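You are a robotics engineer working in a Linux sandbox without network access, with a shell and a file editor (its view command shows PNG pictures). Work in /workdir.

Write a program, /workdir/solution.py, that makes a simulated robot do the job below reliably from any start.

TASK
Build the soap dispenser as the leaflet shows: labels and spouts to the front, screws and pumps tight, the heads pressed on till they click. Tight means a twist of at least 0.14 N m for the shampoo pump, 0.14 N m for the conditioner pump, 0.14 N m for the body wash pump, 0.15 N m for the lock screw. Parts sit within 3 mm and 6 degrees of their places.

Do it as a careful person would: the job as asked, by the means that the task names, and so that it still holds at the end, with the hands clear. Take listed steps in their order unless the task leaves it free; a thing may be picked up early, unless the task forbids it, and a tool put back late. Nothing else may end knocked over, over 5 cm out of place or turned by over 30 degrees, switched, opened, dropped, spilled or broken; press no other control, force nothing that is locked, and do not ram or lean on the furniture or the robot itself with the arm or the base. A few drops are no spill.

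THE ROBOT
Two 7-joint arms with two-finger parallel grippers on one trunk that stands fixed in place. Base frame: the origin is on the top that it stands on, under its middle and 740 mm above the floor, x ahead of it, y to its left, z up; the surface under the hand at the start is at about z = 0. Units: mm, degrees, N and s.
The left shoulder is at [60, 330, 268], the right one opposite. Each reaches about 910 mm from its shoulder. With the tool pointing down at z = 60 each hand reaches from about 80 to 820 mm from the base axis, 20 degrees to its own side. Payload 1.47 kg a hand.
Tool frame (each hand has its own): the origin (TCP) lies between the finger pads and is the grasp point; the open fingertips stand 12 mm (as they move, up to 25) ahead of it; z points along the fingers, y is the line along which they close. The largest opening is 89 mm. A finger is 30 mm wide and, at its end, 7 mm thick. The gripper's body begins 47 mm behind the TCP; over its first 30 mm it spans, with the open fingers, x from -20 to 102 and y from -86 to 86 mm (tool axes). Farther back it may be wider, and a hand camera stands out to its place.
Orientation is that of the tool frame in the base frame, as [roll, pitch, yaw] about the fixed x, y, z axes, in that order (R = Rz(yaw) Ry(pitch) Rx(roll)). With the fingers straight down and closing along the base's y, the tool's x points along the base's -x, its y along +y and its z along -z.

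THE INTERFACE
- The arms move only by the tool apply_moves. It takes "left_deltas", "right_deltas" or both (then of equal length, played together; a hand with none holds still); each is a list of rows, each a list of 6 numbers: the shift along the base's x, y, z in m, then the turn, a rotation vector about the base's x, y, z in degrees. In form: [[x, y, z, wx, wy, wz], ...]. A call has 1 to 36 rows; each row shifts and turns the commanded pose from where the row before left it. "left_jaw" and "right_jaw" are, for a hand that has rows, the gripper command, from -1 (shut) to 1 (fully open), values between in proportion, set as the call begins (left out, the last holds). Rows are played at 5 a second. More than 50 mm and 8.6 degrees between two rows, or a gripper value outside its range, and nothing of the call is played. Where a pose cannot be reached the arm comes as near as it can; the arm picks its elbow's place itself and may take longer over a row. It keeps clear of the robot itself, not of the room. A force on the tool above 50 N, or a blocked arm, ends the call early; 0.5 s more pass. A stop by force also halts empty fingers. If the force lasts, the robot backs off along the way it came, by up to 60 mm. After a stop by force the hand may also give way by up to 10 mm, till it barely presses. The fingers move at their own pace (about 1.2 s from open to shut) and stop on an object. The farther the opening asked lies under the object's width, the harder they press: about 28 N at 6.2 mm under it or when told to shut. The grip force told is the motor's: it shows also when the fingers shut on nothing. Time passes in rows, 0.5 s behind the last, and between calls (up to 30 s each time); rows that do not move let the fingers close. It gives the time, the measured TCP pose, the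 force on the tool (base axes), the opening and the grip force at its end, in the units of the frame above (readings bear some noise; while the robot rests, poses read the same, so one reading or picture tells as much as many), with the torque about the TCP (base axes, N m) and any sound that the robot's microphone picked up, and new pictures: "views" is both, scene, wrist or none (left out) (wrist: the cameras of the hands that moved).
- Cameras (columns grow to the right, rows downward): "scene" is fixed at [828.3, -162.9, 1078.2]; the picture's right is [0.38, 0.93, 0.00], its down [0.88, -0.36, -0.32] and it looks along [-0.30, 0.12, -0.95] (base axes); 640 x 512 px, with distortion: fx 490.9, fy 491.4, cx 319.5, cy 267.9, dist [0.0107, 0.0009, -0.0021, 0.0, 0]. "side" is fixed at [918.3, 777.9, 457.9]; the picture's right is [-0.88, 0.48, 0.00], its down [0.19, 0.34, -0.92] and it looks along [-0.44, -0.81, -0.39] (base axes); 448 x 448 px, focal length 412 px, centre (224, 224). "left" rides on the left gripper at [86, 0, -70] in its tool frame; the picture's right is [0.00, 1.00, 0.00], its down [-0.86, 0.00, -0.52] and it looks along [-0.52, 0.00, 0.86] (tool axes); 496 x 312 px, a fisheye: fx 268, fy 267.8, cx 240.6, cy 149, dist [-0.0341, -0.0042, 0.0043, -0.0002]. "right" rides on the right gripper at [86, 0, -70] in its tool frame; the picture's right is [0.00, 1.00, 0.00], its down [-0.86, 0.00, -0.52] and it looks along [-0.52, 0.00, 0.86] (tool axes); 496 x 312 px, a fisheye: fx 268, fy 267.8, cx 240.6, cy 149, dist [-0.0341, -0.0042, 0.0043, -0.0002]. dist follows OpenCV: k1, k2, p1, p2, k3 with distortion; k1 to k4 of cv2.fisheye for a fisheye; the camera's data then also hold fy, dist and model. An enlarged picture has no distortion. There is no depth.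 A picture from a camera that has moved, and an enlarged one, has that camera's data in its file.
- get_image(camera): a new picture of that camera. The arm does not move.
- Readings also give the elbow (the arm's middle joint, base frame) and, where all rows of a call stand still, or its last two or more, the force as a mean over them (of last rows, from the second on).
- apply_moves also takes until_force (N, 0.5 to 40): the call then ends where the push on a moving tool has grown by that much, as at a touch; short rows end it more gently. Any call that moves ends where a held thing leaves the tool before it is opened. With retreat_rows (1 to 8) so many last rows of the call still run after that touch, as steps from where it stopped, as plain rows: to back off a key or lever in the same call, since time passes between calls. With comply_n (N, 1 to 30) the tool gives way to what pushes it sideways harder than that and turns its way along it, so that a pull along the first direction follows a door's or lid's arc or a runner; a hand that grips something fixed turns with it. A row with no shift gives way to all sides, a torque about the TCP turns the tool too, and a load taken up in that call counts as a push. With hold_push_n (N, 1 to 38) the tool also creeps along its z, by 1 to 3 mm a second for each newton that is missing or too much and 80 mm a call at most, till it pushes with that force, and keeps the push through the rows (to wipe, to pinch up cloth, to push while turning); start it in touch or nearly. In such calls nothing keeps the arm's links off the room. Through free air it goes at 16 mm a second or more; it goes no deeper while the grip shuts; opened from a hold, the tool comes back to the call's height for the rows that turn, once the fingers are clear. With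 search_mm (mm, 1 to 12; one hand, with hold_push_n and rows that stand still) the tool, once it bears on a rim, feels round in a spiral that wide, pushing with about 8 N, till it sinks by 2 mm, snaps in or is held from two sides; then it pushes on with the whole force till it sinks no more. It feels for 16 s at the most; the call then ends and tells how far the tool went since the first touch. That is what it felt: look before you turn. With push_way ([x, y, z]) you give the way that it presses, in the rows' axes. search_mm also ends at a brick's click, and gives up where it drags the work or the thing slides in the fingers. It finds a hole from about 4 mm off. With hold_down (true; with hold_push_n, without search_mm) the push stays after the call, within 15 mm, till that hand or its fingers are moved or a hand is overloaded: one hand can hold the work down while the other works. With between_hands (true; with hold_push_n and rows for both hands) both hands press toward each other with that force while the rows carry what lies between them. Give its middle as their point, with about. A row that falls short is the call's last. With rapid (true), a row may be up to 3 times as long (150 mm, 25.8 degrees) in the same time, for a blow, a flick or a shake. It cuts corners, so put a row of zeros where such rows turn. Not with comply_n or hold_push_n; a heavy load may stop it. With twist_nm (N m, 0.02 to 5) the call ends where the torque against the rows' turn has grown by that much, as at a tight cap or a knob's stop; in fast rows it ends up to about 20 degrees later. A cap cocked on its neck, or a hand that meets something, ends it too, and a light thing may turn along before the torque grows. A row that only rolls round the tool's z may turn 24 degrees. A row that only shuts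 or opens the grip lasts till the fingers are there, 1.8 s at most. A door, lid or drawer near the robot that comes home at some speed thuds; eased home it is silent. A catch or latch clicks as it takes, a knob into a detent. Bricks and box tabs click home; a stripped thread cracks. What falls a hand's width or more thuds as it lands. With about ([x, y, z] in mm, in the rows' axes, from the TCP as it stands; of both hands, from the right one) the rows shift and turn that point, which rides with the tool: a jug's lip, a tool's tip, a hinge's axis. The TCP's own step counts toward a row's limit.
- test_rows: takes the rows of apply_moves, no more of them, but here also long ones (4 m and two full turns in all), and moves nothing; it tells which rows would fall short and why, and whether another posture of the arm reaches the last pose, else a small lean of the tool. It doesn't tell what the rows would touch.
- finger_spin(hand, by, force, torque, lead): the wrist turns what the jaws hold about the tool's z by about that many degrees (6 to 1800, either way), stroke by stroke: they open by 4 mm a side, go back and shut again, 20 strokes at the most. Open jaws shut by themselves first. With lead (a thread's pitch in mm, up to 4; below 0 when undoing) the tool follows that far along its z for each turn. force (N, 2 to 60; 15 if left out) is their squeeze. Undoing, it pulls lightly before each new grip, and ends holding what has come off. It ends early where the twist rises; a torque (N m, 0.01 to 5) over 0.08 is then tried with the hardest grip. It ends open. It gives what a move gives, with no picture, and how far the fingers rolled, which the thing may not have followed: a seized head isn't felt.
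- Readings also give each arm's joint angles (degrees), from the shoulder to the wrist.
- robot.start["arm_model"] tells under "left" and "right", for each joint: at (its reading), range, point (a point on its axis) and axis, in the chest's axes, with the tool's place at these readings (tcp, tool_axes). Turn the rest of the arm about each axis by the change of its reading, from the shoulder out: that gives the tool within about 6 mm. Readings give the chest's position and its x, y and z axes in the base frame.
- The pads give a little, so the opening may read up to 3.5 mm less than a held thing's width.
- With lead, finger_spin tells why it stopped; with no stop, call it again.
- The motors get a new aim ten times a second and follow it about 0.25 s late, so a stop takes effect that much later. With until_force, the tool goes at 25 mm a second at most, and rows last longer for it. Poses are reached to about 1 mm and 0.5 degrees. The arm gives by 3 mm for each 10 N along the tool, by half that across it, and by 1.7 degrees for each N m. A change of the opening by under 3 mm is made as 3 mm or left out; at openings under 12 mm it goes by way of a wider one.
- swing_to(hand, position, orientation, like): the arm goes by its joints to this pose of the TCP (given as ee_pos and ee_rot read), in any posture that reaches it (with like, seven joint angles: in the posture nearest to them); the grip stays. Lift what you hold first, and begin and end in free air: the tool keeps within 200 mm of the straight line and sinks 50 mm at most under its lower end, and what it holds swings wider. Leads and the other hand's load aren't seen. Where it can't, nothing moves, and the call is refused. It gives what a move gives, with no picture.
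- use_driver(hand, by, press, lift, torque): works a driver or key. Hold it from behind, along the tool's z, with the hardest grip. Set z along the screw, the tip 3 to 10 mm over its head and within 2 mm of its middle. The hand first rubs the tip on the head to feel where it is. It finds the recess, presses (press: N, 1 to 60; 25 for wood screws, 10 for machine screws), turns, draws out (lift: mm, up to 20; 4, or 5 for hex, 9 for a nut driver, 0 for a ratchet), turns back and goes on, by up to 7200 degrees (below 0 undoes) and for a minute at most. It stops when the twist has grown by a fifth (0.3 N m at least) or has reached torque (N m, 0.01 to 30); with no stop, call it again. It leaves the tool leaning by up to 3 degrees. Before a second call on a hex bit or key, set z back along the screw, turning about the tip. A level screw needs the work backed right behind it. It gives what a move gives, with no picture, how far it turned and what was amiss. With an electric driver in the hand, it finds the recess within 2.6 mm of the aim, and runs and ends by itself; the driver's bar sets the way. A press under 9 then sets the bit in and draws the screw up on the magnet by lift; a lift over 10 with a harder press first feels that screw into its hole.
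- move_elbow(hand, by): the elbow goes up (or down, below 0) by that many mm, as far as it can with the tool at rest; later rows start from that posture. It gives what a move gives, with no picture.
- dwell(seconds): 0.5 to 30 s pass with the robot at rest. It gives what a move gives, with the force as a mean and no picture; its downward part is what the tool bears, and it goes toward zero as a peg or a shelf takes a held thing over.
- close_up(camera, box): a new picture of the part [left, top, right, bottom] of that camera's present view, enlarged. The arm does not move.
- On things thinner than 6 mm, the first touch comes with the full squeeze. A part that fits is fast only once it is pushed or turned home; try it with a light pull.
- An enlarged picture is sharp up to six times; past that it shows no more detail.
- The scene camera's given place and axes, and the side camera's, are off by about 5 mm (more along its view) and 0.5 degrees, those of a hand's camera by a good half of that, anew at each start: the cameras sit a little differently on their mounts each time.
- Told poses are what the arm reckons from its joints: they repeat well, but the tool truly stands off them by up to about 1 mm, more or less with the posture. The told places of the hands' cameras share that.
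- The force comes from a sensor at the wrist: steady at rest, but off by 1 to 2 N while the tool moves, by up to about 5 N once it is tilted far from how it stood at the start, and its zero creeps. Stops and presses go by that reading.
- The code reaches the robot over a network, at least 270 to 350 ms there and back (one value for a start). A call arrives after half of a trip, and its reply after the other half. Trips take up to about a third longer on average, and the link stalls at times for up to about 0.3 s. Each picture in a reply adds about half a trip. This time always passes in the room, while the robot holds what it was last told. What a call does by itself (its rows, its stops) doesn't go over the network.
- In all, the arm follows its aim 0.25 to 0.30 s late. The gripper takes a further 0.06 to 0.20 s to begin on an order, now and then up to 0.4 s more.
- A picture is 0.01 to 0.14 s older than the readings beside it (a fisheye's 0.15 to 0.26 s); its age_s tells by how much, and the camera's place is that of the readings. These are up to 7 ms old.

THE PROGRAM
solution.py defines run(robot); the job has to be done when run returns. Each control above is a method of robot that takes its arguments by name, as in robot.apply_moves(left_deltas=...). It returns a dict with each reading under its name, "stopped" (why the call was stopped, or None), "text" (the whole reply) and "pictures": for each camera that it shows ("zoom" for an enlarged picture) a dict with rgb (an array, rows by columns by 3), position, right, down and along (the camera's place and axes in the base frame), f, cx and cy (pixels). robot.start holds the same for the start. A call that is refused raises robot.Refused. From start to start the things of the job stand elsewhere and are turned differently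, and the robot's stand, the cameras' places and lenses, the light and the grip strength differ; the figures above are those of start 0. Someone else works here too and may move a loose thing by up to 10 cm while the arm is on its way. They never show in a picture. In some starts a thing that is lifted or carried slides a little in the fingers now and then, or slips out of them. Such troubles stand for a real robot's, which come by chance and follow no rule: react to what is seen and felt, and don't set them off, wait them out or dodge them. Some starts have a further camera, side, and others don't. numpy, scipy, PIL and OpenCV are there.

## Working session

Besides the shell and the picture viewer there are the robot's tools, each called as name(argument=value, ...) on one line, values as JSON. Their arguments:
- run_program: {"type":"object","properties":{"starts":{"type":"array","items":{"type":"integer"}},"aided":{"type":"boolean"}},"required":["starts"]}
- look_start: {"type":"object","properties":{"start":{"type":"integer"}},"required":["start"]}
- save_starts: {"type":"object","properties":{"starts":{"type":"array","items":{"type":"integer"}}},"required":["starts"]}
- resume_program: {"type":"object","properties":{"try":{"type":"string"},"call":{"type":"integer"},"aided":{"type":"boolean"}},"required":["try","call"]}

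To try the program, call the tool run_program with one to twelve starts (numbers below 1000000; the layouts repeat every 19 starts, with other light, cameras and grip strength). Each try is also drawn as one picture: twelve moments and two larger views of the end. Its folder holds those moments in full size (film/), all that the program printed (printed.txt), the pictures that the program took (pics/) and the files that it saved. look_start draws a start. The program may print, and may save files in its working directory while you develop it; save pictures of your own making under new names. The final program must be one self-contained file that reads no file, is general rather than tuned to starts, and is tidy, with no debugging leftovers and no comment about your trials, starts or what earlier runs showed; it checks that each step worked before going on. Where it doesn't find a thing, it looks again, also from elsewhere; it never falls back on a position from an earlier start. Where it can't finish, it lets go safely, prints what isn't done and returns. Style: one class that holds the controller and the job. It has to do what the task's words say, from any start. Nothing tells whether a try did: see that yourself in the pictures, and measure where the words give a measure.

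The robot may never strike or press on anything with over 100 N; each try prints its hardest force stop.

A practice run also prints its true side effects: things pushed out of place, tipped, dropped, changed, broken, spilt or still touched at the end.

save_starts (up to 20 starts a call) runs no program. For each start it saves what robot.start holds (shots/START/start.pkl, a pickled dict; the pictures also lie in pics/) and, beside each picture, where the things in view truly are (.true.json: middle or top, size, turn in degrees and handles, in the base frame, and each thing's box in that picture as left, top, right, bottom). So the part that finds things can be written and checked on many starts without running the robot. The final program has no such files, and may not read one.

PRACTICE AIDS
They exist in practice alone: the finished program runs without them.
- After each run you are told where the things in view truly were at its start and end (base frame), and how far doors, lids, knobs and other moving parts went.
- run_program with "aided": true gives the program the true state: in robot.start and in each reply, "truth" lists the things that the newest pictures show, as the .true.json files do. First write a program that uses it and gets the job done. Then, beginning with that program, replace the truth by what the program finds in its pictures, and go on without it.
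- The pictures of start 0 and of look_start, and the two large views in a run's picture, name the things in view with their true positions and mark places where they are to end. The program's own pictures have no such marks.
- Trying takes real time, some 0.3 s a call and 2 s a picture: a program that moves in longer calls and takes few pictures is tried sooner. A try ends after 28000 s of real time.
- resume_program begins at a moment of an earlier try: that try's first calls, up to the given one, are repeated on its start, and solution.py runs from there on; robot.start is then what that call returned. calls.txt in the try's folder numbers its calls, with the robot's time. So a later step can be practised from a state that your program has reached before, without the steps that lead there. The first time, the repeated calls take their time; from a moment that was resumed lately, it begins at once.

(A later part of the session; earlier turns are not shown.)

```bash
cd /workdir; sed -n 400,800p src/e_robot.py
```

```text
        slid, better = best_of(fit([view], model, stepped(pose, pads, step), (7, 0.4, 6, 0.3, 6, 0.3), others, 1.2, pads)
                               for step in steps)
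        if better > max(score + 0.08, SURE) and differ(pose, slid, 1.5, 2.5):
            self.note("slid", name, inv(pose) @ slid, score, better)
            pose, score = slid, better
        if score > SURE:
            self.load = self.load._replace(grip=inv(self.tools[hand]) @ pose)

    # ---- planning

    def reliefs(self, without=None):
        return [relief(self.obstacles(without), margin) for margin in (0.4, 3.5, 55)]

    def strains(self, name, options, poses, reliefs):
        """For each hand and hold, the least strain with the part at one of the poses, and that pose."""
        rise = min(HANDLING[kind_of(name)].depth, 109 if kind_of(name) == "pump" else 21) + 35
        table = np.array([[strain(hand, pose @ hold.pose, hold.opening, rise, reliefs) for pose in poses]
                          for hand, hold in options])
        return table.min(1), [poses[index] for index in table.argmin(1)]

    def ease(self, name, pose, reliefs):
        """The least strain with which a part at this pose can be gripped."""
        options = [(hand, hold) for hand in SIDES for hold in holds(kind_of(name))]
        return self.strains(name, options, turned(pose, HANDLING[kind_of(name)].period), reliefs)[0].min()

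    def hemmed_in(self, name):
        return name in self.places and self.ease(name, self.places[name], self.reliefs(name)) == np.inf

    def spare_places(self, name):
        """Poses on free floor of the trays at which a part may be set aside; each with its equals."""
        near, period, places = relief(self.world(name), 22), HANDLING[kind_of(name)].period, []
        for tray in TRAYS:
            for x in range(-105, 106, 35):
                for y in range(-90, 91, 30):
                    spot = self.places[tray] @ shift(x, y, TRAY_FLOOR)
                    postures = [turned(pose, period) for pose in turned(spot, 30)[:period // 30]]
                    if name in SCREWS:
                        postures += [[pose @ LYING] for pose in turned(spot, 30)]
                    places += [poses for poses in postures
                               if ground(near, apply(poses[0], surface(model_of(name)))).max() <= TRAY_FLOOR + 1]
        return places

    def plan(self, name, *stops):
        """How to carry a part to each stop (a list of equal poses), setting it aside to grip anew if need be.

        Gives the hand, the hold, the part's pose for it, and the first stop's pose or the place aside.
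        """
        kind, reliefs = kind_of(name), self.reliefs(name)
        options = [(hand, hold) for hand in SIDES for hold in holds(kind)]
        takes, starts = self.strains(name, options, turned(self.places[name], HANDLING[kind].period), reliefs)
        ends = [self.strains(name, options, poses, reliefs) for poses in stops]
        extras = np.array([hold.cost for _, hold in options])
        costs, goals = extras + sum(end[0] for end in ends), ends[0][1]
        aside = np.zeros(len(options), bool)
        if (takes + costs).min() == np.inf and kind not in ("key", "pump"):
            useful = np.flatnonzero((takes + extras <= np.sort(takes + extras)[:10].max()) & (takes < np.inf)
                                    | (costs < np.inf) | (extras < 0.5))
            options, starts, goals = ([each[index] for index in useful] for each in (options, starts, goals))
            takes, extras, costs, aside = (each[useful] for each in (takes, extras, costs, aside))
            spare = [self.strains(name, options, poses, reliefs) for poses in self.spare_places(name)]
            table = np.array([strains for strains, _ in spare]).reshape(-1, len(options))
            for _ in range(2):
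                via = table + (table + costs).min(1, keepdims=True) + extras + 20
                for index in np.flatnonzero(via.min(0, initial=np.inf) < costs):
                    place = via[:, index].argmin()
                    costs[index], goals[index], aside[index] = via[place, index], spare[place][1][index], True
        best = np.argmin(takes + costs)
        self.note("plan", name, options[best], takes[best], costs[best], starts[best], goals[best], aside[best])
        if takes[best] + costs[best] == np.inf:
            raise Failed(f"there is no way to grip the {name}")
        return *options[best], starts[best], goals[best], aside[best]

    # ---- taking and placing

    def take(self, name, target, *stops):
        """Picks a part up so that it can go to the stops, which are poses in the target's frame."""
        frame = self.pose_of(target)
        hand, hold, self.places[name], goal, aside = self.plan(name, *([frame @ pose for pose in stop] for stop in stops))
        model, opening = model_of(name), hold.opening
        round_ = HANDLING[kind_of(name)].period == 30 and upright(self.places[name])
        tool = self.places[name] @ hold.pose
        over = apply(self.places[name], surface(model))[:, 2].max() + 25 - apply(tool, surface(gripper(opening)))[:, 2].min()
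        self.travel(hand, shift(z=over) @ tool, opening)
        view = self.look(hand, (model, self.places[name]), margin=11)
        self.expect([view], name, (8, 8, 0, 0, 0, 0 if round_ else 18 if name in SCREWS else 5))
        tool = self.places[name] @ hold.pose
        self.reach(hand, shift(z=over - 3) @ tool, shift(z=over - 18) @ tool, step=15, rest=0)
        if self.lower(hand, shift(z=3) @ tool, 6, step=5, beyond=0) > 1.5 or self.lower(hand, tool, 3, 1, beyond=0) > 2.5:
            raise Failed(f"the fingers met something over the {name}")
        self.jaws(hand, 0)
        if abs(self.gap(hand) - hold.width) > 4 - 2 * (hold.width < 8):
            raise Failed(f"the fingers did not close on the {name}")
        origin = self.places.pop(name)
        self.load = Load(hand, name, inv(self.tools[hand]) @ origin, hold.width, origin, goal if aside else inv(frame) @ goal, aside)
        self.rise(hand, 20, step=5)
        if HANDLING[kind_of(name)].depth > 30:
            self.rise(hand, HANDLING[kind_of(name)].depth - 10)

    def shove(self, name):
        """Pushes a lying screw with one finger, sideways or back, to where it can be gripped."""
        reliefs, pose, hand = self.reliefs(name), self.places[name], self.nearer_hand(self.places["pump tray"])
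        options = [(np.inf, None, None, None, None)]
        for spin, distance in product(range(0, 181, 15), (15, 30, 45)):
            frame = flat(*(pose @ inv(LYING))[:3, 3], yaw_of(self.places["pump tray"]) + spin)
            if ground(reliefs[0], apply(frame, [[x, 0, 0] for x in range(distance + 5)])).max() > frame[2, 3] + 1:
                continue
            rear = apply(inv(frame) @ pose, surface(SCREW))[:, 0].min() - 5
            ways = []
            for gap, side, way, pitch, roll in product((14, 28), (-1, 1), (-1, 1), (0, 15, 30), (0, 15)):
                finger = turn(x=-roll * side) @ grasp((0, -side * (gap + 7) / 2, 0), 90 - 90 * way, -way * pitch, gap, way * CORNER)
                start, end = (frame @ shift(rear + x, 0, 8.4) @ finger for x in (-3, distance))
                ways.append((sum(strain(hand, tool, gap, 30, reliefs) for tool in (start, end)), gap, start, end))
            cost, *way = min(ways, key=lambda each: each[0])
            push = shift(*distance * frame[:3, 0])
            if cost < np.inf:
                options.append((cost + min(self.ease(name, push @ pose, reliefs), 20) - distance / 30, *way, push))
        cost, gap, start, end, push = min(options, key=lambda option: option[0])
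        self.note("shove", cost, hand, gap, start, end)
        if cost == np.inf:
            raise Failed(f"there is no way to free the {name}")
        self.travel(hand, shift(z=35) @ start, gap)
        if self.lower(hand, start, 3, step=3, beyond=0) < 3:
            self.move(hand, shift(z=self.tools[hand][2, 3] - start[2, 3]) @ end, step=3, until_force=8)
        self.rise(hand, 30)
        pose, score = self.inspect(apply(push @ self.places.pop(name), [0, 0, 12]))
        if score < SURE:
            raise Failed(f"the {name} did not go where it was pushed")
        self.places[name] = pose

    def tool_for(self, pose):
        """The tool's pose that brings the held part to this pose."""
        return pose @ inv(self.load.grip)

    def held(self):
        return model_of(self.load.name), self.tools[self.load.hand] @ self.load.grip

    def let_go(self):
        """Opens the hand that holds a part and takes it up; tells which hand that is."""
        hand, width, self.load = self.load.hand, self.load.width, None
        self.jaws(hand, opening_for(width))
        self.rise(hand, 45)
        return hand

    def set_down(self, place):
        """Stands or lays the held part on a free place."""
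        hand, name = self.load[:2]
        self.travel(hand, self.tool_for(shift(z=40) @ place))
        self.check_load(self.look(hand, self.held(), margin=15), widely=True)
        self.reach(hand, self.tool_for(shift(z=8) @ place), step=10, rest=0)
        if self.lower(hand, self.tool_for(place), 2.5, step=1.0, beyond=4) > 3:
            raise Failed(f"the {name} met something as it was set down")
        self.places[name] = place
        self.let_go()

    def align(self, target, seat, depth):
        """Brings the held part close over a seat, a pose in the target's frame; gives the tool's goal."""
        hand, base = self.load.hand, "stand" if target in self.mounted else target
        self.travel(hand, self.tool_for(shift(z=depth + 35) @ self.pose_of(target) @ seat))
        around = (model_of(base), self.places[base]) if base == "stand" else ((rod(120, 0, 44),), self.pose_of(target) @ seat)
        view = self.look(hand, self.held(), around, margin=12)
        self.check_load(view, widely=True)
        self.expect([view], base, (6, 6, 1, 0, 0, 2 if base == "stand" else 0.3))
        goal = self.tool_for(self.pose_of(target) @ seat)
        self.reach(hand, shift(z=depth + 30) @ goal, shift(z=depth + 14) @ goal, step=10, rest=0)
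        if self.lower(hand, shift(z=depth + 4 if depth < 100 else 26) @ goal, step=5, beyond=0) > 1.5:
            raise Failed(f"the {self.load.name} met something over its place")
        view = self.look(hand, self.held(), (model_of(self.load.name), self.pose_of(target) @ seat), margin=14)
        self.check_load(view, widely=False)
        self.measure([view], target, (1.5, 1.5, 0, 0, 0, 0.5 if target == "stand" else 0))
        goal = self.tool_for(self.pose_of(target) @ seat)
        self.move(hand, shift(z=self.tools[hand][2, 3] - goal[2, 3]) @ goal)
        return goal

    def sink(self, goal):
        """Lowers the held part till the tool is at its goal, feeling for the way where it catches."""
        hand = self.load.hand
        for searches in range(4):
            if searches:
                self.feel(hand, 7, 2.5)
            short = self.reading(hand)[2, 3] - goal[2, 3]
            if short > 1.2:
                short = self.lower(hand, shift(z=goal[2, 3] - self.tools[hand][2, 3]) @ self.tools[hand])
            self.note("short", self.load.name, round(short, 1))
            if short < 1.8:
                return
        raise Failed(f"the {self.load.name} does not go into its place")

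    def fetch(self, name, target, seat):
        """Gets a part into a hand in a grip that takes it to its seat."""
        for _ in range(4):
            if not self.load:
                self.take(name, target, turned(seat, HANDLING[kind_of(name)].period))
            if not self.load.aside:
                return
            self.set_down(self.load.place)
        raise Failed(f"the {name} does not come into the right grip")

    def release(self, target):
        """Leaves the held part in its seat, and makes sure that it sits there."""
        hand, name = self.load[:2]
        seat = self.mounted.get(target, np.eye(4)) @ self.load.place
        self.mounted[name] = seat
        self.let_go()
        view = self.look(hand, (model_of(name), self.pose_of(name)), margin=8)
        spans = (3, 3, 3, 0, 0, 0 if HANDLING[kind_of(name)].period == 30 else 4)
        seen = self.measure([view], name, spans)
        self.note("seated", name, seen, inv(seat) @ self.mounted[name])
        if not seen or differ(seat, self.mounted[name], 3, 4):
            self.places[name] = self.places["stand"] @ self.mounted.pop(name)
            raise Failed(f"the {name} does not sit in its place")
        self.mounted[name] = seat

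    # ---- the steps

    def mount(self, name, seat, target="stand"):
        """Puts a part into its seat, a pose in the target's frame."""
        if not self.load and kind_of(name) == "flask":
            self.face_front(name)
        self.fetch(name, target, seat)
        self.sink(self.align(target, self.load.place, HANDLING[kind_of(name)].depth))
        self.release(target)

    def set_screw(self, name):
        """Puts a screw into the free post that is farther from the screws' tray."""
        if not self.load and name not in self.places:
            self.find_screws()
        seats = [shift(side * POST_X, 0, SCREW_SET - POST_TOP) for side in (-1, 1)]
        seat = max((seat for seat in seats if all(apart(self.mounted["yoke"] @ seat, self.mounted[screw]) > 20
                                                  for screw in SCREWS if screw in self.mounted)),
                   key=lambda seat: apart(self.pose_of("yoke") @ seat, shift(*shoulder(self.nearer_hand(self.places["pump tray"])))))
        if not upright(self.load.origin if self.load else self.places[name]):
            for _ in range(3):
                if self.hemmed_in(name):
                    self.shove(name)
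            self.fetch(name, "yoke", shift(z=7) @ seat)
            self.sink(self.align("yoke", self.load.place, 4.5))
            self.places[name] = self.pose_of("yoke") @ seat
            hand = self.let_go()
            self.expect([self.look(hand, (SCREW, self.places[name]), margin=12)], name, (2, 2, 7, 0, 0, 0))
        self.mount(name, seat, "yoke")

    def spin(self, name, lead, tight, torque):
        """Turns a screw or a pump down with the fingers till its foot is at this height and it resists."""
        hold = min(holds(kind_of(name)), key=lambda each: each.pose[2, 2])
        pose, reliefs, opening = self.pose_of(name), self.reliefs(name), hold.opening
        hand = min(SIDES, key=lambda side: strain(side, flat(*pose[:3, 3], bearing(side, pose)) @ hold.pose, opening, 30, reliefs))
        for _ in range(7):
            self.mounted[name] = flat(*self.mounted[name][:3, 3], bearing(hand, pose) - yaw_of(self.places["stand"]))
            self.travel(hand, shift(z=45) @ self.pose_of(name) @ hold.pose, opening)
            self.expect([self.look(hand, (STAND, self.places["stand"]), margin=10)], "stand", (6, 6, 1, 0, 0, 3))
            self.expect([self.look(hand, (model_of(name)[1:], self.pose_of(name)), margin=12)], name, (0.5, 0.5, 6, 0, 0, 0))
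            tool = self.pose_of(name) @ hold.pose
            self.reach(hand, shift(z=40) @ tool, shift(z=30) @ tool, rest=0)
            if self.lower(hand, tool, step=4, beyond=0) > 2:
                raise Failed(f"the fingers met something over the {name}")
            stopped = self.call("finger_spin", hand=hand, by=1800, lead=lead, force=15, torque=torque)["stopped"]
            self.tools[hand] = self.reading(hand)
            self.mounted[name][2, 3] = max(tight, self.mounted[name][2, 3] + self.tools[hand][2, 3] - tool[2, 3])
            self.jaws(hand, opening)
            self.rise(hand, 45)
            if stopped and self.mounted[name][2, 3] < tight + 2:
                self.mounted[name][2, 3] = tight
                return
        raise Failed(f"the {name} does not turn home")

    def key_seats(self, screw):
        return turned(flat(*self.mounted[screw][:3, 3], 0) @ shift(z=23.5 - RECESS), 30)

    def tighten(self, screw):
        """Tightens a screw with the key."""
        if not self.load:
            self.take("key", "stand", *(self.key_seats(each) for each in SCREWS))
        hand = self.load.hand
        for _ in range(5):
            reliefs, stand = self.reliefs(), self.places["stand"]
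            seat = min(self.key_seats(screw), key=lambda pose: sum(min(50, strain(
                hand, self.tool_for(stand @ pose @ turn(z=-by)), 18, 35 * (by == 0), reliefs)) for by in (0, 32, 63)))
            goal = self.align(screw, inv(self.mounted[screw]) @ seat, RECESS)
            short = self.lower(hand, goal, 3, step=1.0)
            self.note("key touch", round(short, 1))
            axis, start = self.places["stand"] @ shift(*self.mounted[screw][:3, 3]), self.tools[hand]
            self.move(hand, *(axis @ turn(z=-by) @ inv(axis) @ start for by in range(3, 64, 3)), rest=0,
                      hold_push_n=6, push_way=DOWN, twist_nm=TIGHT)
            stopped, short = self.state["stopped"], self.reading(hand)[2, 3] - goal[2, 3]
            self.note("key turned", round(short, 1), stopped)
            self.tools[hand] = self.reading(hand)
            self.rise(hand, 15, step=3)
            if stopped:
                return
        raise Failed(f"the {screw} does not get tight")

    def return_key(self):
        if self.load:
            seat = flat(*HOLDER, TRAY_FLOOR, yaw_of(inv(self.places["pump tray"]) @ self.load.origin))
            self.sink(self.align("pump tray", seat, HANDLING["key"].depth))
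            self.places["key"] = self.places["pump tray"] @ seat
            self.let_go()

    def press_head(self, colour):
        """Presses a head on its pump with the spout to the front."""
        name, pump = f"{colour} head", f"{colour} pump"
        self.mounted[pump] = shift(*self.mounted[pump][:3, 3])
        self.fetch(name, pump, flat(0, 0, STEM_TOP - SOCKET, -90))
        goal = self.align(pump, self.load.place, SOCKET)
        hand = self.load.hand
        self.note("head touch", round(self.lower(hand, goal), 1))
        self.feel(hand, 30, 2.5)
        self.note("head pressed", round(self.reading(hand)[2, 3] - goal[2, 3], 1), self.state.get("heard"))
        self.release(pump)

    def fit_pump(self, colour):
        """Screws a pump into its flask."""
        name = f"{colour} pump"
        if name not in self.mounted:
            self.mount(name, shift(z=PUMP_SET - PLATE), f"{colour} flask")
        self.spin(name, 3.0, PUMP_TIGHT, TIGHT)

    def steps(self):
        """The steps in the leaflet's order."""
        yield Step(1, "finding the parts", None, self.survey)
        yield Step(2, "the drip pan", "pan", partial(self.mount, "pan", shift(0, PAN_Y, PLATE)))
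        yield Step(3, "the drip grid", "grid", partial(self.mount, "grid", shift(0, PAN_Y, PLATE + PAN_FLOOR)))
        for k, colour in enumerate(COLOURS):
            pocket = shift((k - 1) * POCKET_PITCH, POCKET_Y, PLATE)
            yield Step(4, f"the {colour} flask", f"{colour} flask", partial(self.mount, f"{colour} flask", pocket))
        yield Step(5, "the yoke", "yoke", partial(self.mount, "yoke", shift(0, POCKET_Y, POST_TOP)))
        for screw in SCREWS:
            yield Step(6.1, f"the {screw}", screw, partial(self.set_screw, screw))
        for screw in SCREWS:
            yield Step(6.2, f"turning in the {screw}", screw, partial(self.spin, screw, 1.0, SCREW_TIGHT, TIGHT))
        for screw in SCREWS:
            yield Step(6.3, f"tightening the {screw}", "key", partial(self.tighten, screw))
        yield Step(6.4, "putting the key back", "key", self.return_key)
        for colour in COLOURS:
            yield Step(7, f"the {colour} pump", f"{colour} pump", partial(self.fit_pump, colour))
        for colour in COLOURS:
            yield Step(8, f"the {colour} head", f"{colour} head", partial(self.press_head, colour))

    def withdraw(self):
        """Takes the hands up from whatever they were at."""
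        for hand in SIDES:
            self.tools[hand] = self.reading(hand)
            if not (self.load and self.load.hand == hand) and self.state[f"{hand}_gripper_force"] > 5:
                self.jaws(hand, opening_for(self.gap(hand)))
            if self.tools[hand][2, 3] < 260:
                self.rise(hand, 25, step=5)

    def recover(self, needed):
        """Looks over the table anew after a step went wrong."""
        self.withdraw()
        if needed:
            views = self.overview()
            for name in PARTS:
                if name in self.places and name != needed:
                    self.locate(views, name)
            if needed in SCREWS:
                self.places.pop(needed, None)
            elif needed not in self.mounted and not self.load:
                self.seek(views, needed)

    def attempt(self, step):
        """Does a step, trying again where it goes wrong; tells whether it is done."""
        for attempt in range(ATTEMPTS):
            try:
                if attempt:
                    self.recover(step.part)
                step.action()
                return True
            except (Failed, self.robot.Refused) as failure:
                print(f"{step.what}: {failure}")
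                self.note("FAILED", step.what, failure)
        return False

    def finish(self):
        """Puts back what a hand still holds, and takes the hands clear."""
        try:
            self.withdraw()
            if self.load:
                self.set_down(self.load.origin)
            for hand in SIDES:
                self.park(hand)
        except (Failed, self.robot.Refused) as failure:
            print(f"clearing the hands: {failure}")

    def build(self):
        steps = list(self.steps())
        while steps:
            step = min((step for step in steps if step.stage == steps[0].stage), key=lambda step: self.hemmed_in(step.part))
            if not self.attempt(step):
                break
            steps.remove(step)
        self.finish()
        print("Not done: " + ", ".join(step.what for step in steps) if steps else "The dispenser is built.")


def run(robot):
    Builder(robot).build()
```

```bash
cd /workdir; cat src/b_vision.py
```

```text
# ---------------------------------------------------------------- solid models

# An upright prism with a rounded rectangle as its outline. Its kind is "body", "hole" or
# "mark" (an outline on a top).
Solid = namedtuple("Solid", "width depth radius low high x y kind", defaults=(0.0, 0.0, "body"))


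def rod(diameter, low, high, x=0.0, y=0.0, kind="body"):
    return Solid(diameter, diameter, diameter / 2, low, high, x, y, kind)


@lru_cache(maxsize=None)
def outline(solid, step):
    """Points round a solid's outline, about step apart, and their outward normals."""
    points, normals = [], []
    half = np.array([solid.width, solid.depth]) / 2 - solid.radius
    corners = half * np.array([[1, 1], [-1, 1], [-1, -1], [1, -1]])
    for k in range(4):
        count = max(1, round(solid.radius * math.pi / 2 / step))
        angles = (k + (np.arange(count) + 0.5) / count) * math.pi / 2
        arc = np.stack([np.cos(angles), np.sin(angles)], 1)
        points.append(corners[k] + solid.radius * arc)
        normals.append(arc)
        side = corners[(k + 1) % 4] - corners[k]
        count = round(np.linalg.norm(side) / step)
        points.append(corners[k] + np.outer((np.arange(count) + 0.5) / max(count, 1), side))
        facing = np.array([math.cos((k + 1) * math.pi / 2), math.sin((k + 1) * math.pi / 2)])
        points[-1] = points[-1] + solid.radius * facing
        normals.append(np.tile(facing, (count, 1)))
    return np.vstack(points) + [solid.x, solid.y], np.vstack(normals)


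@lru_cache(maxsize=None)
def surface(model):
    """Points all over a model."""
    points = []
    for solid in model:
        if solid.kind == "body":
            rim, middle = outline(solid, 4.0)[0], np.array([solid.x, solid.y])
            rings = [(rim, z) for z in np.linspace(solid.low, solid.high, math.ceil((solid.high - solid.low) / 12) + 1)]
            rings += [(middle + share * (rim[::2] - middle), z) for share in (0.3, 0.65) for z in (solid.low, solid.high)]
            points += [np.column_stack([ring, np.full(len(ring), z)]) for ring, z in rings]
    return np.vstack(points)


def extent(solid, directions):
    """How far a solid's outline extends along each of these level directions."""
    half = np.array([solid.width, solid.depth]) / 2 - solid.radius
    return np.abs(directions) @ half + solid.radius + directions @ [solid.x, solid.y]


def widened(solid, by):
    return solid._replace(width=solid.width + 2 * by, depth=solid.depth + 2 * by, radius=max(solid.radius + by, 0.1))


def grown(model, by):
    return tuple(widened(solid, by)._replace(low=solid.low - by, high=solid.high + by) for solid in model)


MAP = (1800, 3200)  # cells of half a mm, from the base forward and to both sides


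def cells(points):
    return np.round(2 * points[:, :2] + [0, MAP[1] / 2]).astype(np.int32)


def relief(things, margin):
    """A map of how high the things (models and poses) reach, each widened by a margin."""
    blocks = []
    for model, pose in things:
        for solid in model:
            solid = widened(solid, margin if solid.kind == "body" else -margin)
            if solid.kind != "mark" and min(solid.width, solid.depth) > 1:
                rim = outline(solid, 2.0)[0]
                points = apply(pose, np.vstack([np.insert(rim, 2, z, 1) for z in (solid.low, solid.high)]))
                low, high = points[:, 2].min(), points[:, 2].max()
                blocks.append((high, high if solid.kind == "body" else low, cv2.convexHull(cells(points)[:, ::-1])))
    heights = np.zeros(MAP, np.float32)
    for _, level, hull in sorted(blocks, key=lambda block: block[0]):
        cv2.fillConvexPoly(heights, hull, level)
    return heights


def ground(heights, points):
    """The heights of a relief under points."""
    return heights[tuple(np.clip(cells(points), 0, np.array(MAP) - 1).T)]


def headroom(heights, points):
    return points[:, 2] - ground(heights, points)


COMPASS = np.array([[math.cos(k * math.pi / 8), math.sin(k * math.pi / 8)] for k in range(16)])
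FACES = np.vstack([np.column_stack([COMPASS, np.zeros(16)]), [[0, 0, 1], [0, 0, -1]]])


def hidden(model, points, eye):
    """Which points the model's solids hide from the eye (all in the model's frame)."""
    start, rate = points @ FACES.T, (eye - points) @ FACES.T
    rate = np.where(np.abs(rate) < 1e-9, 1e-9, rate)

    def passage(solid, growth):
        cross = (np.append(extent(solid, COMPASS), [solid.high, -solid.low]) + growth - start) / rate
        return np.where(rate < 0, cross, 0).max(1, initial=0), np.where(rate > 0, cross, 1).min(1, initial=1)

    holes = [passage(solid, 0.25) for solid in model if solid.kind == "hole"]
    result = np.zeros(len(points), bool)
    for solid in model:
        if solid.kind == "body":
            enter, leave = passage(solid, -0.35)
            result |= np.all([enter < leave, *((first > enter) | (last < leave) for first, last in holes)], 0)
    return result


def contour(model, eye, step):
    """Points on the model's edges, their tangents, and whether the eye sees them."""
    points, tangents = [], []
    for solid in model:
        rim, normals = outline(solid, step)
        for z in {solid.high, solid.low}:
            points.append(np.column_stack([rim, np.full(len(rim), z)]))
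            tangents.append(np.column_stack([-normals[:, 1], normals[:, 0], np.zeros(len(rim))]))
        if solid.kind == "body" and solid.high - solid.low > 5:
            angles = np.radians(np.arange(0.5, 360))
            round_ = np.stack([np.cos(angles), np.sin(angles)], 1)
            facing = round_ @ eye[:2] - extent(solid, round_) > 0
            half = np.array([solid.width, solid.depth]) / 2 - solid.radius
            count = round((solid.high - solid.low) / step)
            heights = solid.low + (np.arange(count) + 0.5) / max(count, 1) * (solid.high - solid.low)
            for normal in round_[facing != np.roll(facing, 1)]:
                foot = np.sign(normal) * half + solid.radius * normal + [solid.x, solid.y]
                points.append(np.column_stack([np.tile(foot, (count, 1)), heights]))
                tangents.append(np.tile([0.0, 0.0, 1.0], (count, 1)))
    points = np.vstack(points)
    return points, np.vstack(tangents), ~hidden(model, points, eye)


# ---------------------------------------------------------------- pictures

def camera_pose(picture):
    pose = np.eye(4)
    pose[:3] = np.column_stack([picture[k] for k in ("right", "down", "along", "position")])
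    pose[:3, :3] = Rotation.from_matrix(pose[:3, :3]).as_matrix()
    return pose


def make_view(picture, mount, screens=()):
    """A picture with its camera's pose, corrected by mount. Screens: (model, pose) in its way."""
    told = camera_pose(picture)
    image = cv2.GaussianBlur(picture["rgb"].astype(np.float32), (0, 0), 0.9)
    noise = float(np.quantile(np.sqrt((np.diff(image, axis=1) ** 2).mean(2)), 0.4))
    return dict(picture, told=told, pose=told @ mount, image=image, noise=noise, screens=list(screens), fields={})


def shrunk(picture, factor):
    """An enlarged picture with fewer pixels, and so with less noise."""
    if factor >= 1:
        return picture
    rgb = cv2.resize(picture["rgb"].astype(np.float32), None, fx=factor, fy=factor, interpolation=cv2.INTER_AREA)
    return dict(picture, rgb=rgb, f=picture["f"] * factor, fy=picture.get("fy", picture["f"]) * factor,
                **{key: (picture[key] + 0.5) * factor - 0.5 for key in ("cx", "cy")})


def project(view, points, pose=None):
    local = apply(inv(view["pose"] if pose is None else pose), points)
    x, y, z = local[..., 0], local[..., 1], local[..., 2]
    if view.get("model") == "fisheye":
        radius = np.hypot(x, y) + 1e-9
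        angle = np.arctan2(radius, z)
        scale = angle * np.polyval(np.append(view["dist"][::-1], 1), angle ** 2) / radius
        x, y = x * scale, y * scale
    else:
        x, y = x / np.maximum(z, 1e-3), y / np.maximum(z, 1e-3)
        if view.get("model") == "radial":
            k1, k2, p1, p2, k3 = view["dist"]
            r2 = x * x + y * y
            gain = 1 + r2 * (k1 + r2 * (k2 + r2 * k3))
            x, y = (x * gain + 2 * p1 * x * y + p2 * (r2 + 2 * x * x),
                    y * gain + 2 * p2 * x * y + p1 * (r2 + 2 * y * y))
    return np.stack([view["cx"] + view["f"] * x, view["cy"] + view.get("fy", view["f"]) * y], -1)


def sample(image, pixels):
    pixels = np.asarray(pixels, np.float32)
    grid = pixels.reshape(len(pixels), -1, 2)
    values = cv2.remap(image, grid, None, cv2.INTER_LINEAR, borderMode=cv2.BORDER_REPLICATE)
    return values.reshape(pixels.shape[:-1] + image.shape[2:])


def in_sight(view, points, others=()):
    pixels = project(view, points)
    seen = ((pixels > 3) & (pixels < np.array(view["image"].shape[1::-1]) - 4)).all(-1)
    for model, pose in view["screens"] + list(others):
        back = inv(pose)
        seen[seen] = ~hidden(model, apply(back, points[seen]), apply(back, view["pose"][:3, 3]))
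    return seen


def grain(view, point):
    """The size of a pixel at a point, in mm."""
    return 0.1 / max(np.linalg.norm(np.diff(project(view, [point, point + 0.1 * view["pose"][:3, 0]]), axis=0)), 1e-3)


def visible_edges(view, model, pose, step, others=()):
    """The model's edge points that a view shows, with their pixels and normals in the picture."""
    points, tangents, seen = contour(model, apply(inv(pose), view["pose"][:3, 3]), step)
    seen[seen] = in_sight(view, apply(pose, points[seen]), others)
    points, tangents = points[seen], tangents[seen]
    pixels = project(view, apply(pose, points))
    along = project(view, apply(pose, points + 0.1 * tangents)) - pixels
    along /= np.linalg.norm(along, axis=1, keepdims=True) + 1e-9
    return points, pixels, along[:, ::-1] * [1, -1]


def edge_field(image, blur):
    """Thin edges as a blurred field of doubled normal angles: about 1 long on a clear edge."""
    light = np.log(image + 14.0)
    gx, gy = (cv2.Sobel(light, cv2.CV_32F, dx, 1 - dx, scale=0.125) for dx in (1, 0))
    xx, yy, xy = (gx * gx).mean(2), (gy * gy).mean(2), (gx * gy).mean(2)
    power = xx + yy
    angle = 0.5 * np.arctan2(2 * xy, xx - yy)
    rows, columns = np.indices(power.shape, np.float32)
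    ridge = np.ones(power.shape, bool)
    for way in (1, -1):
        ridge &= power >= cv2.remap(power, columns + way * np.cos(angle), rows + way * np.sin(angle), cv2.INTER_LINEAR)
    field = np.dstack([xx - yy, 2 * xy]) * (ridge / (power + 0.02 ** 2))[..., None]
    field = cv2.GaussianBlur(field.astype(np.float32), (0, 0), blur) * (2.5 * blur)
    return field / np.maximum(np.linalg.norm(field, axis=2, keepdims=True), 1)


def doubled(normals):
    return np.stack([normals[..., 0] ** 2 - normals[..., 1] ** 2, 2 * normals[..., 0] * normals[..., 1]], -1)


def nearest_edges(view, pixels, normals, window):
    """For each pixel the offset along its normal to the best edge within window, and its trust."""
    offsets = np.arange(-math.ceil(window) - 2, math.ceil(window) + 2.1, 0.5)
    line = pixels[:, None] + offsets[None, :, None] * normals[:, None]
    sideways = normals[:, None, ::-1] * [1.2, -1.2]
    profile = sum(sample(view["image"], line + k * sideways) for k in (-1, 0, 1)) / 3
    slope = np.sqrt(((profile[:, 2:] - profile[:, :-2]) ** 2).mean(2))
    faint = 0.02 * (profile[:, 2:-2].mean(2) + 14.0) + view["noise"]
    peak = (slope[:, 1:-1] >= slope[:, 2:]) & (slope[:, 1:-1] > slope[:, :-2])
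    trust = peak * slope[:, 1:-1] ** 2 / (slope[:, 1:-1] ** 2 + faint ** 2)
    best = np.argmax(trust * np.exp(-(offsets[2:-2] / window) ** 2), axis=1)
    index = np.arange(len(best))
    before, at, after = (slope[index, best + k] for k in range(3))
    found = offsets[2:-2][best] + 0.25 * np.clip((after - before) / (2 * at - before - after + 1e-6), -1, 1)
    return found, trust[index, best] * (np.abs(found) <= window)


def stepped(pose, pivot, step):
    """A pose after a step (a shift and a rotation vector) in the pivot's frame."""
    return pivot @ nudge(step) @ inv(pivot) @ pose


def motion(view, points, pose, pivot):
    """How the pixels of model points move with six small steps of the model."""
    base = project(view, apply(pose, points))
    after = [project(view, apply(stepped(pose, pivot, step), points)) for step in 0.01 * np.eye(6)]
    return (np.stack(after, -1) - base[..., None]) / 0.01


def spacing(model):
    """A step between edge points that suits the model's size."""
    size = max(max(s.width, s.depth, s.high - s.low) for s in model)
    return float(np.clip(size / 50, 0.6, 2.5))


def edge_terms(view, model, pose, pivot, window, others):
    """Linear equations (rows, offsets, weights) that draw a model onto the edges of one view."""
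    points, pixels, normals = visible_edges(view, model, pose, spacing(model), others)
    if len(points) < 5:
        return np.zeros((0, 6)), np.zeros(0), np.zeros(0)
    size = grain(view, apply(pose, points.mean(0)))
    window = max(window / size, 1.5)
    offsets, trust = nearest_edges(view, pixels, normals, window)
    rows = np.einsum("ni,nij->nj", normals, motion(view, points, pose, pivot))
    return rows, offsets, trust / (1 + (offsets / (0.4 * window)) ** 2)


def agreement(views, model, pose, others=(), window=0.45):
    """The share of the model's visible edges that the views bear out."""
    trusts = [np.zeros(5)]
    for view in views:
        points, pixels, normals = visible_edges(view, model, pose, spacing(model), others)
        if len(points):
            near = max(window / grain(view, apply(pose, points.mean(0))), 1.0)
            trusts.append(nearest_edges(view, pixels, normals, near)[1])
    return float(np.concatenate(trusts).mean())


def refine(views, model, pose, pivot, slack, others=(), windows=(1.5, 1.0, 0.7, 0.5, 0.4, 0.4)):
    """Draws a pose onto the nearest edges. Slack: how free each of its six steps is, 0 for fixed."""
    slack = np.asarray(slack, float)
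    total = np.zeros(6)
    for window in windows:
        terms = [edge_terms(view, model, pose, pivot, window, others) for view in views]
        rows, offsets, weights = (np.concatenate(part) for part in zip(*terms))
        rows = rows * slack
        normal = rows.T @ (rows * 0.2 * weights[:, None]) + np.eye(6)
        step = np.linalg.solve(normal, rows.T @ (0.2 * weights * offsets) - total)
        total += step
        pose = stepped(pose, pivot, step * slack)
    return pose


def scan(views, model, pose, pivot, spans, step, others):
    """Tries a lattice of small steps (spans: six half widths) from a pose; gives the best three."""
    lever = np.abs(apply(inv(pivot) @ pose, surface(model))).max()
    pitches = np.array([step] * 3 + [math.degrees(1.5 * step / lever)] * 3)
    axes = [pitch * np.arange(-count, count + 1) for pitch, count in zip(pitches, np.floor(spans / pitches + 0.3))]
    lattice = np.stack(np.meshgrid(*axes, indexing="ij"), -1).reshape(-1, 6).astype(np.float32)
    scores = np.zeros(len(lattice))
    for view in views:
        points, pixels, normals = visible_edges(view, model, pose, spacing(model), others)
        if len(points) < 5:
            continue
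        every = slice(None, None, 1 + len(points) // 250)
        blur = round(max(0.6 * step / grain(view, apply(pose, points.mean(0))), 1.0), 1)
        if blur not in view["fields"]:
            view["fields"][blur] = edge_field(view["image"], blur)
        moves = motion(view, points[every], pose, pivot).astype(np.float32)
        for first in range(0, len(lattice), 4000):
            tried = pixels[every] + np.tensordot(lattice[first:first + 4000], moves, (1, 2))
            values = sample(view["fields"][blur], tried) * doubled(normals[every])
            scores[first:first + 4000] += np.maximum(values.sum(2), 0).sum(1) * every.step
    poses = []
    while len(poses) < 3 and scores.max() >= 0:
        best = lattice[np.argmax(scores)]
        poses.append(stepped(pose, pivot, best))
        scores[(np.abs(lattice - best) <= 2.5 * pitches).all(1)] = -1
    return poses


def fit(views, model, pose, spans, others=(), step=1.0, pivot=None):
    """The pose near this one that suits the views best, and their agreement with it.

    The spans bound the six steps, which are taken about the pivot or else in a level frame.
    """
    pivot = flat(*pose[:3, 3], yaw_of(pose)) if pivot is None else pivot
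    poses = [refine(views, model, start, pivot, spans, others, (1.2 * step, 0.8 * step, 0.6, 0.4, 0.4))
             for start in scan(views, model, pose, pivot, spans, step, others)]
    return best_of((each, agreement(views, model, each, others)) for each in poses)


def best_of(fits):
    return max(fits, key=lambda each: each[1])


def calibrate(sightings):
    """Finds a camera's mount, and the level poses of things that stand on the table.

    A sighting is a model and a list of views, each with the model's pose as that view shows it.
    """
    marks = [(index, view, visible_edges(view, model, pose, 8.0)[0], pose)
             for index, (model, seen) in enumerate(sightings) for view, pose in seen]

    def unpack(values):
        return nudge(values[:6]), [flat(x, y, 0, yaw) for x, y, yaw in values[6:].reshape(-1, 3)]

    def errors(values):
        mount, poses = unpack(values)
        offsets = [(project(view, apply(poses[index], points), view["told"] @ mount)
                    - project(view, apply(pose, points))).ravel() / math.sqrt(len(points))
                   for index, view, points, pose in marks]
        return np.concatenate([*offsets, values[:6] * [0.03, 0.03, 0.02, 0.3, 0.3, 0.3]])

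    starts = [(*seen[0][1][:2, 3], yaw_of(seen[0][1])) for _, seen in sightings]
    return unpack(least_squares(errors, np.append(np.zeros(6), starts)).x)
```

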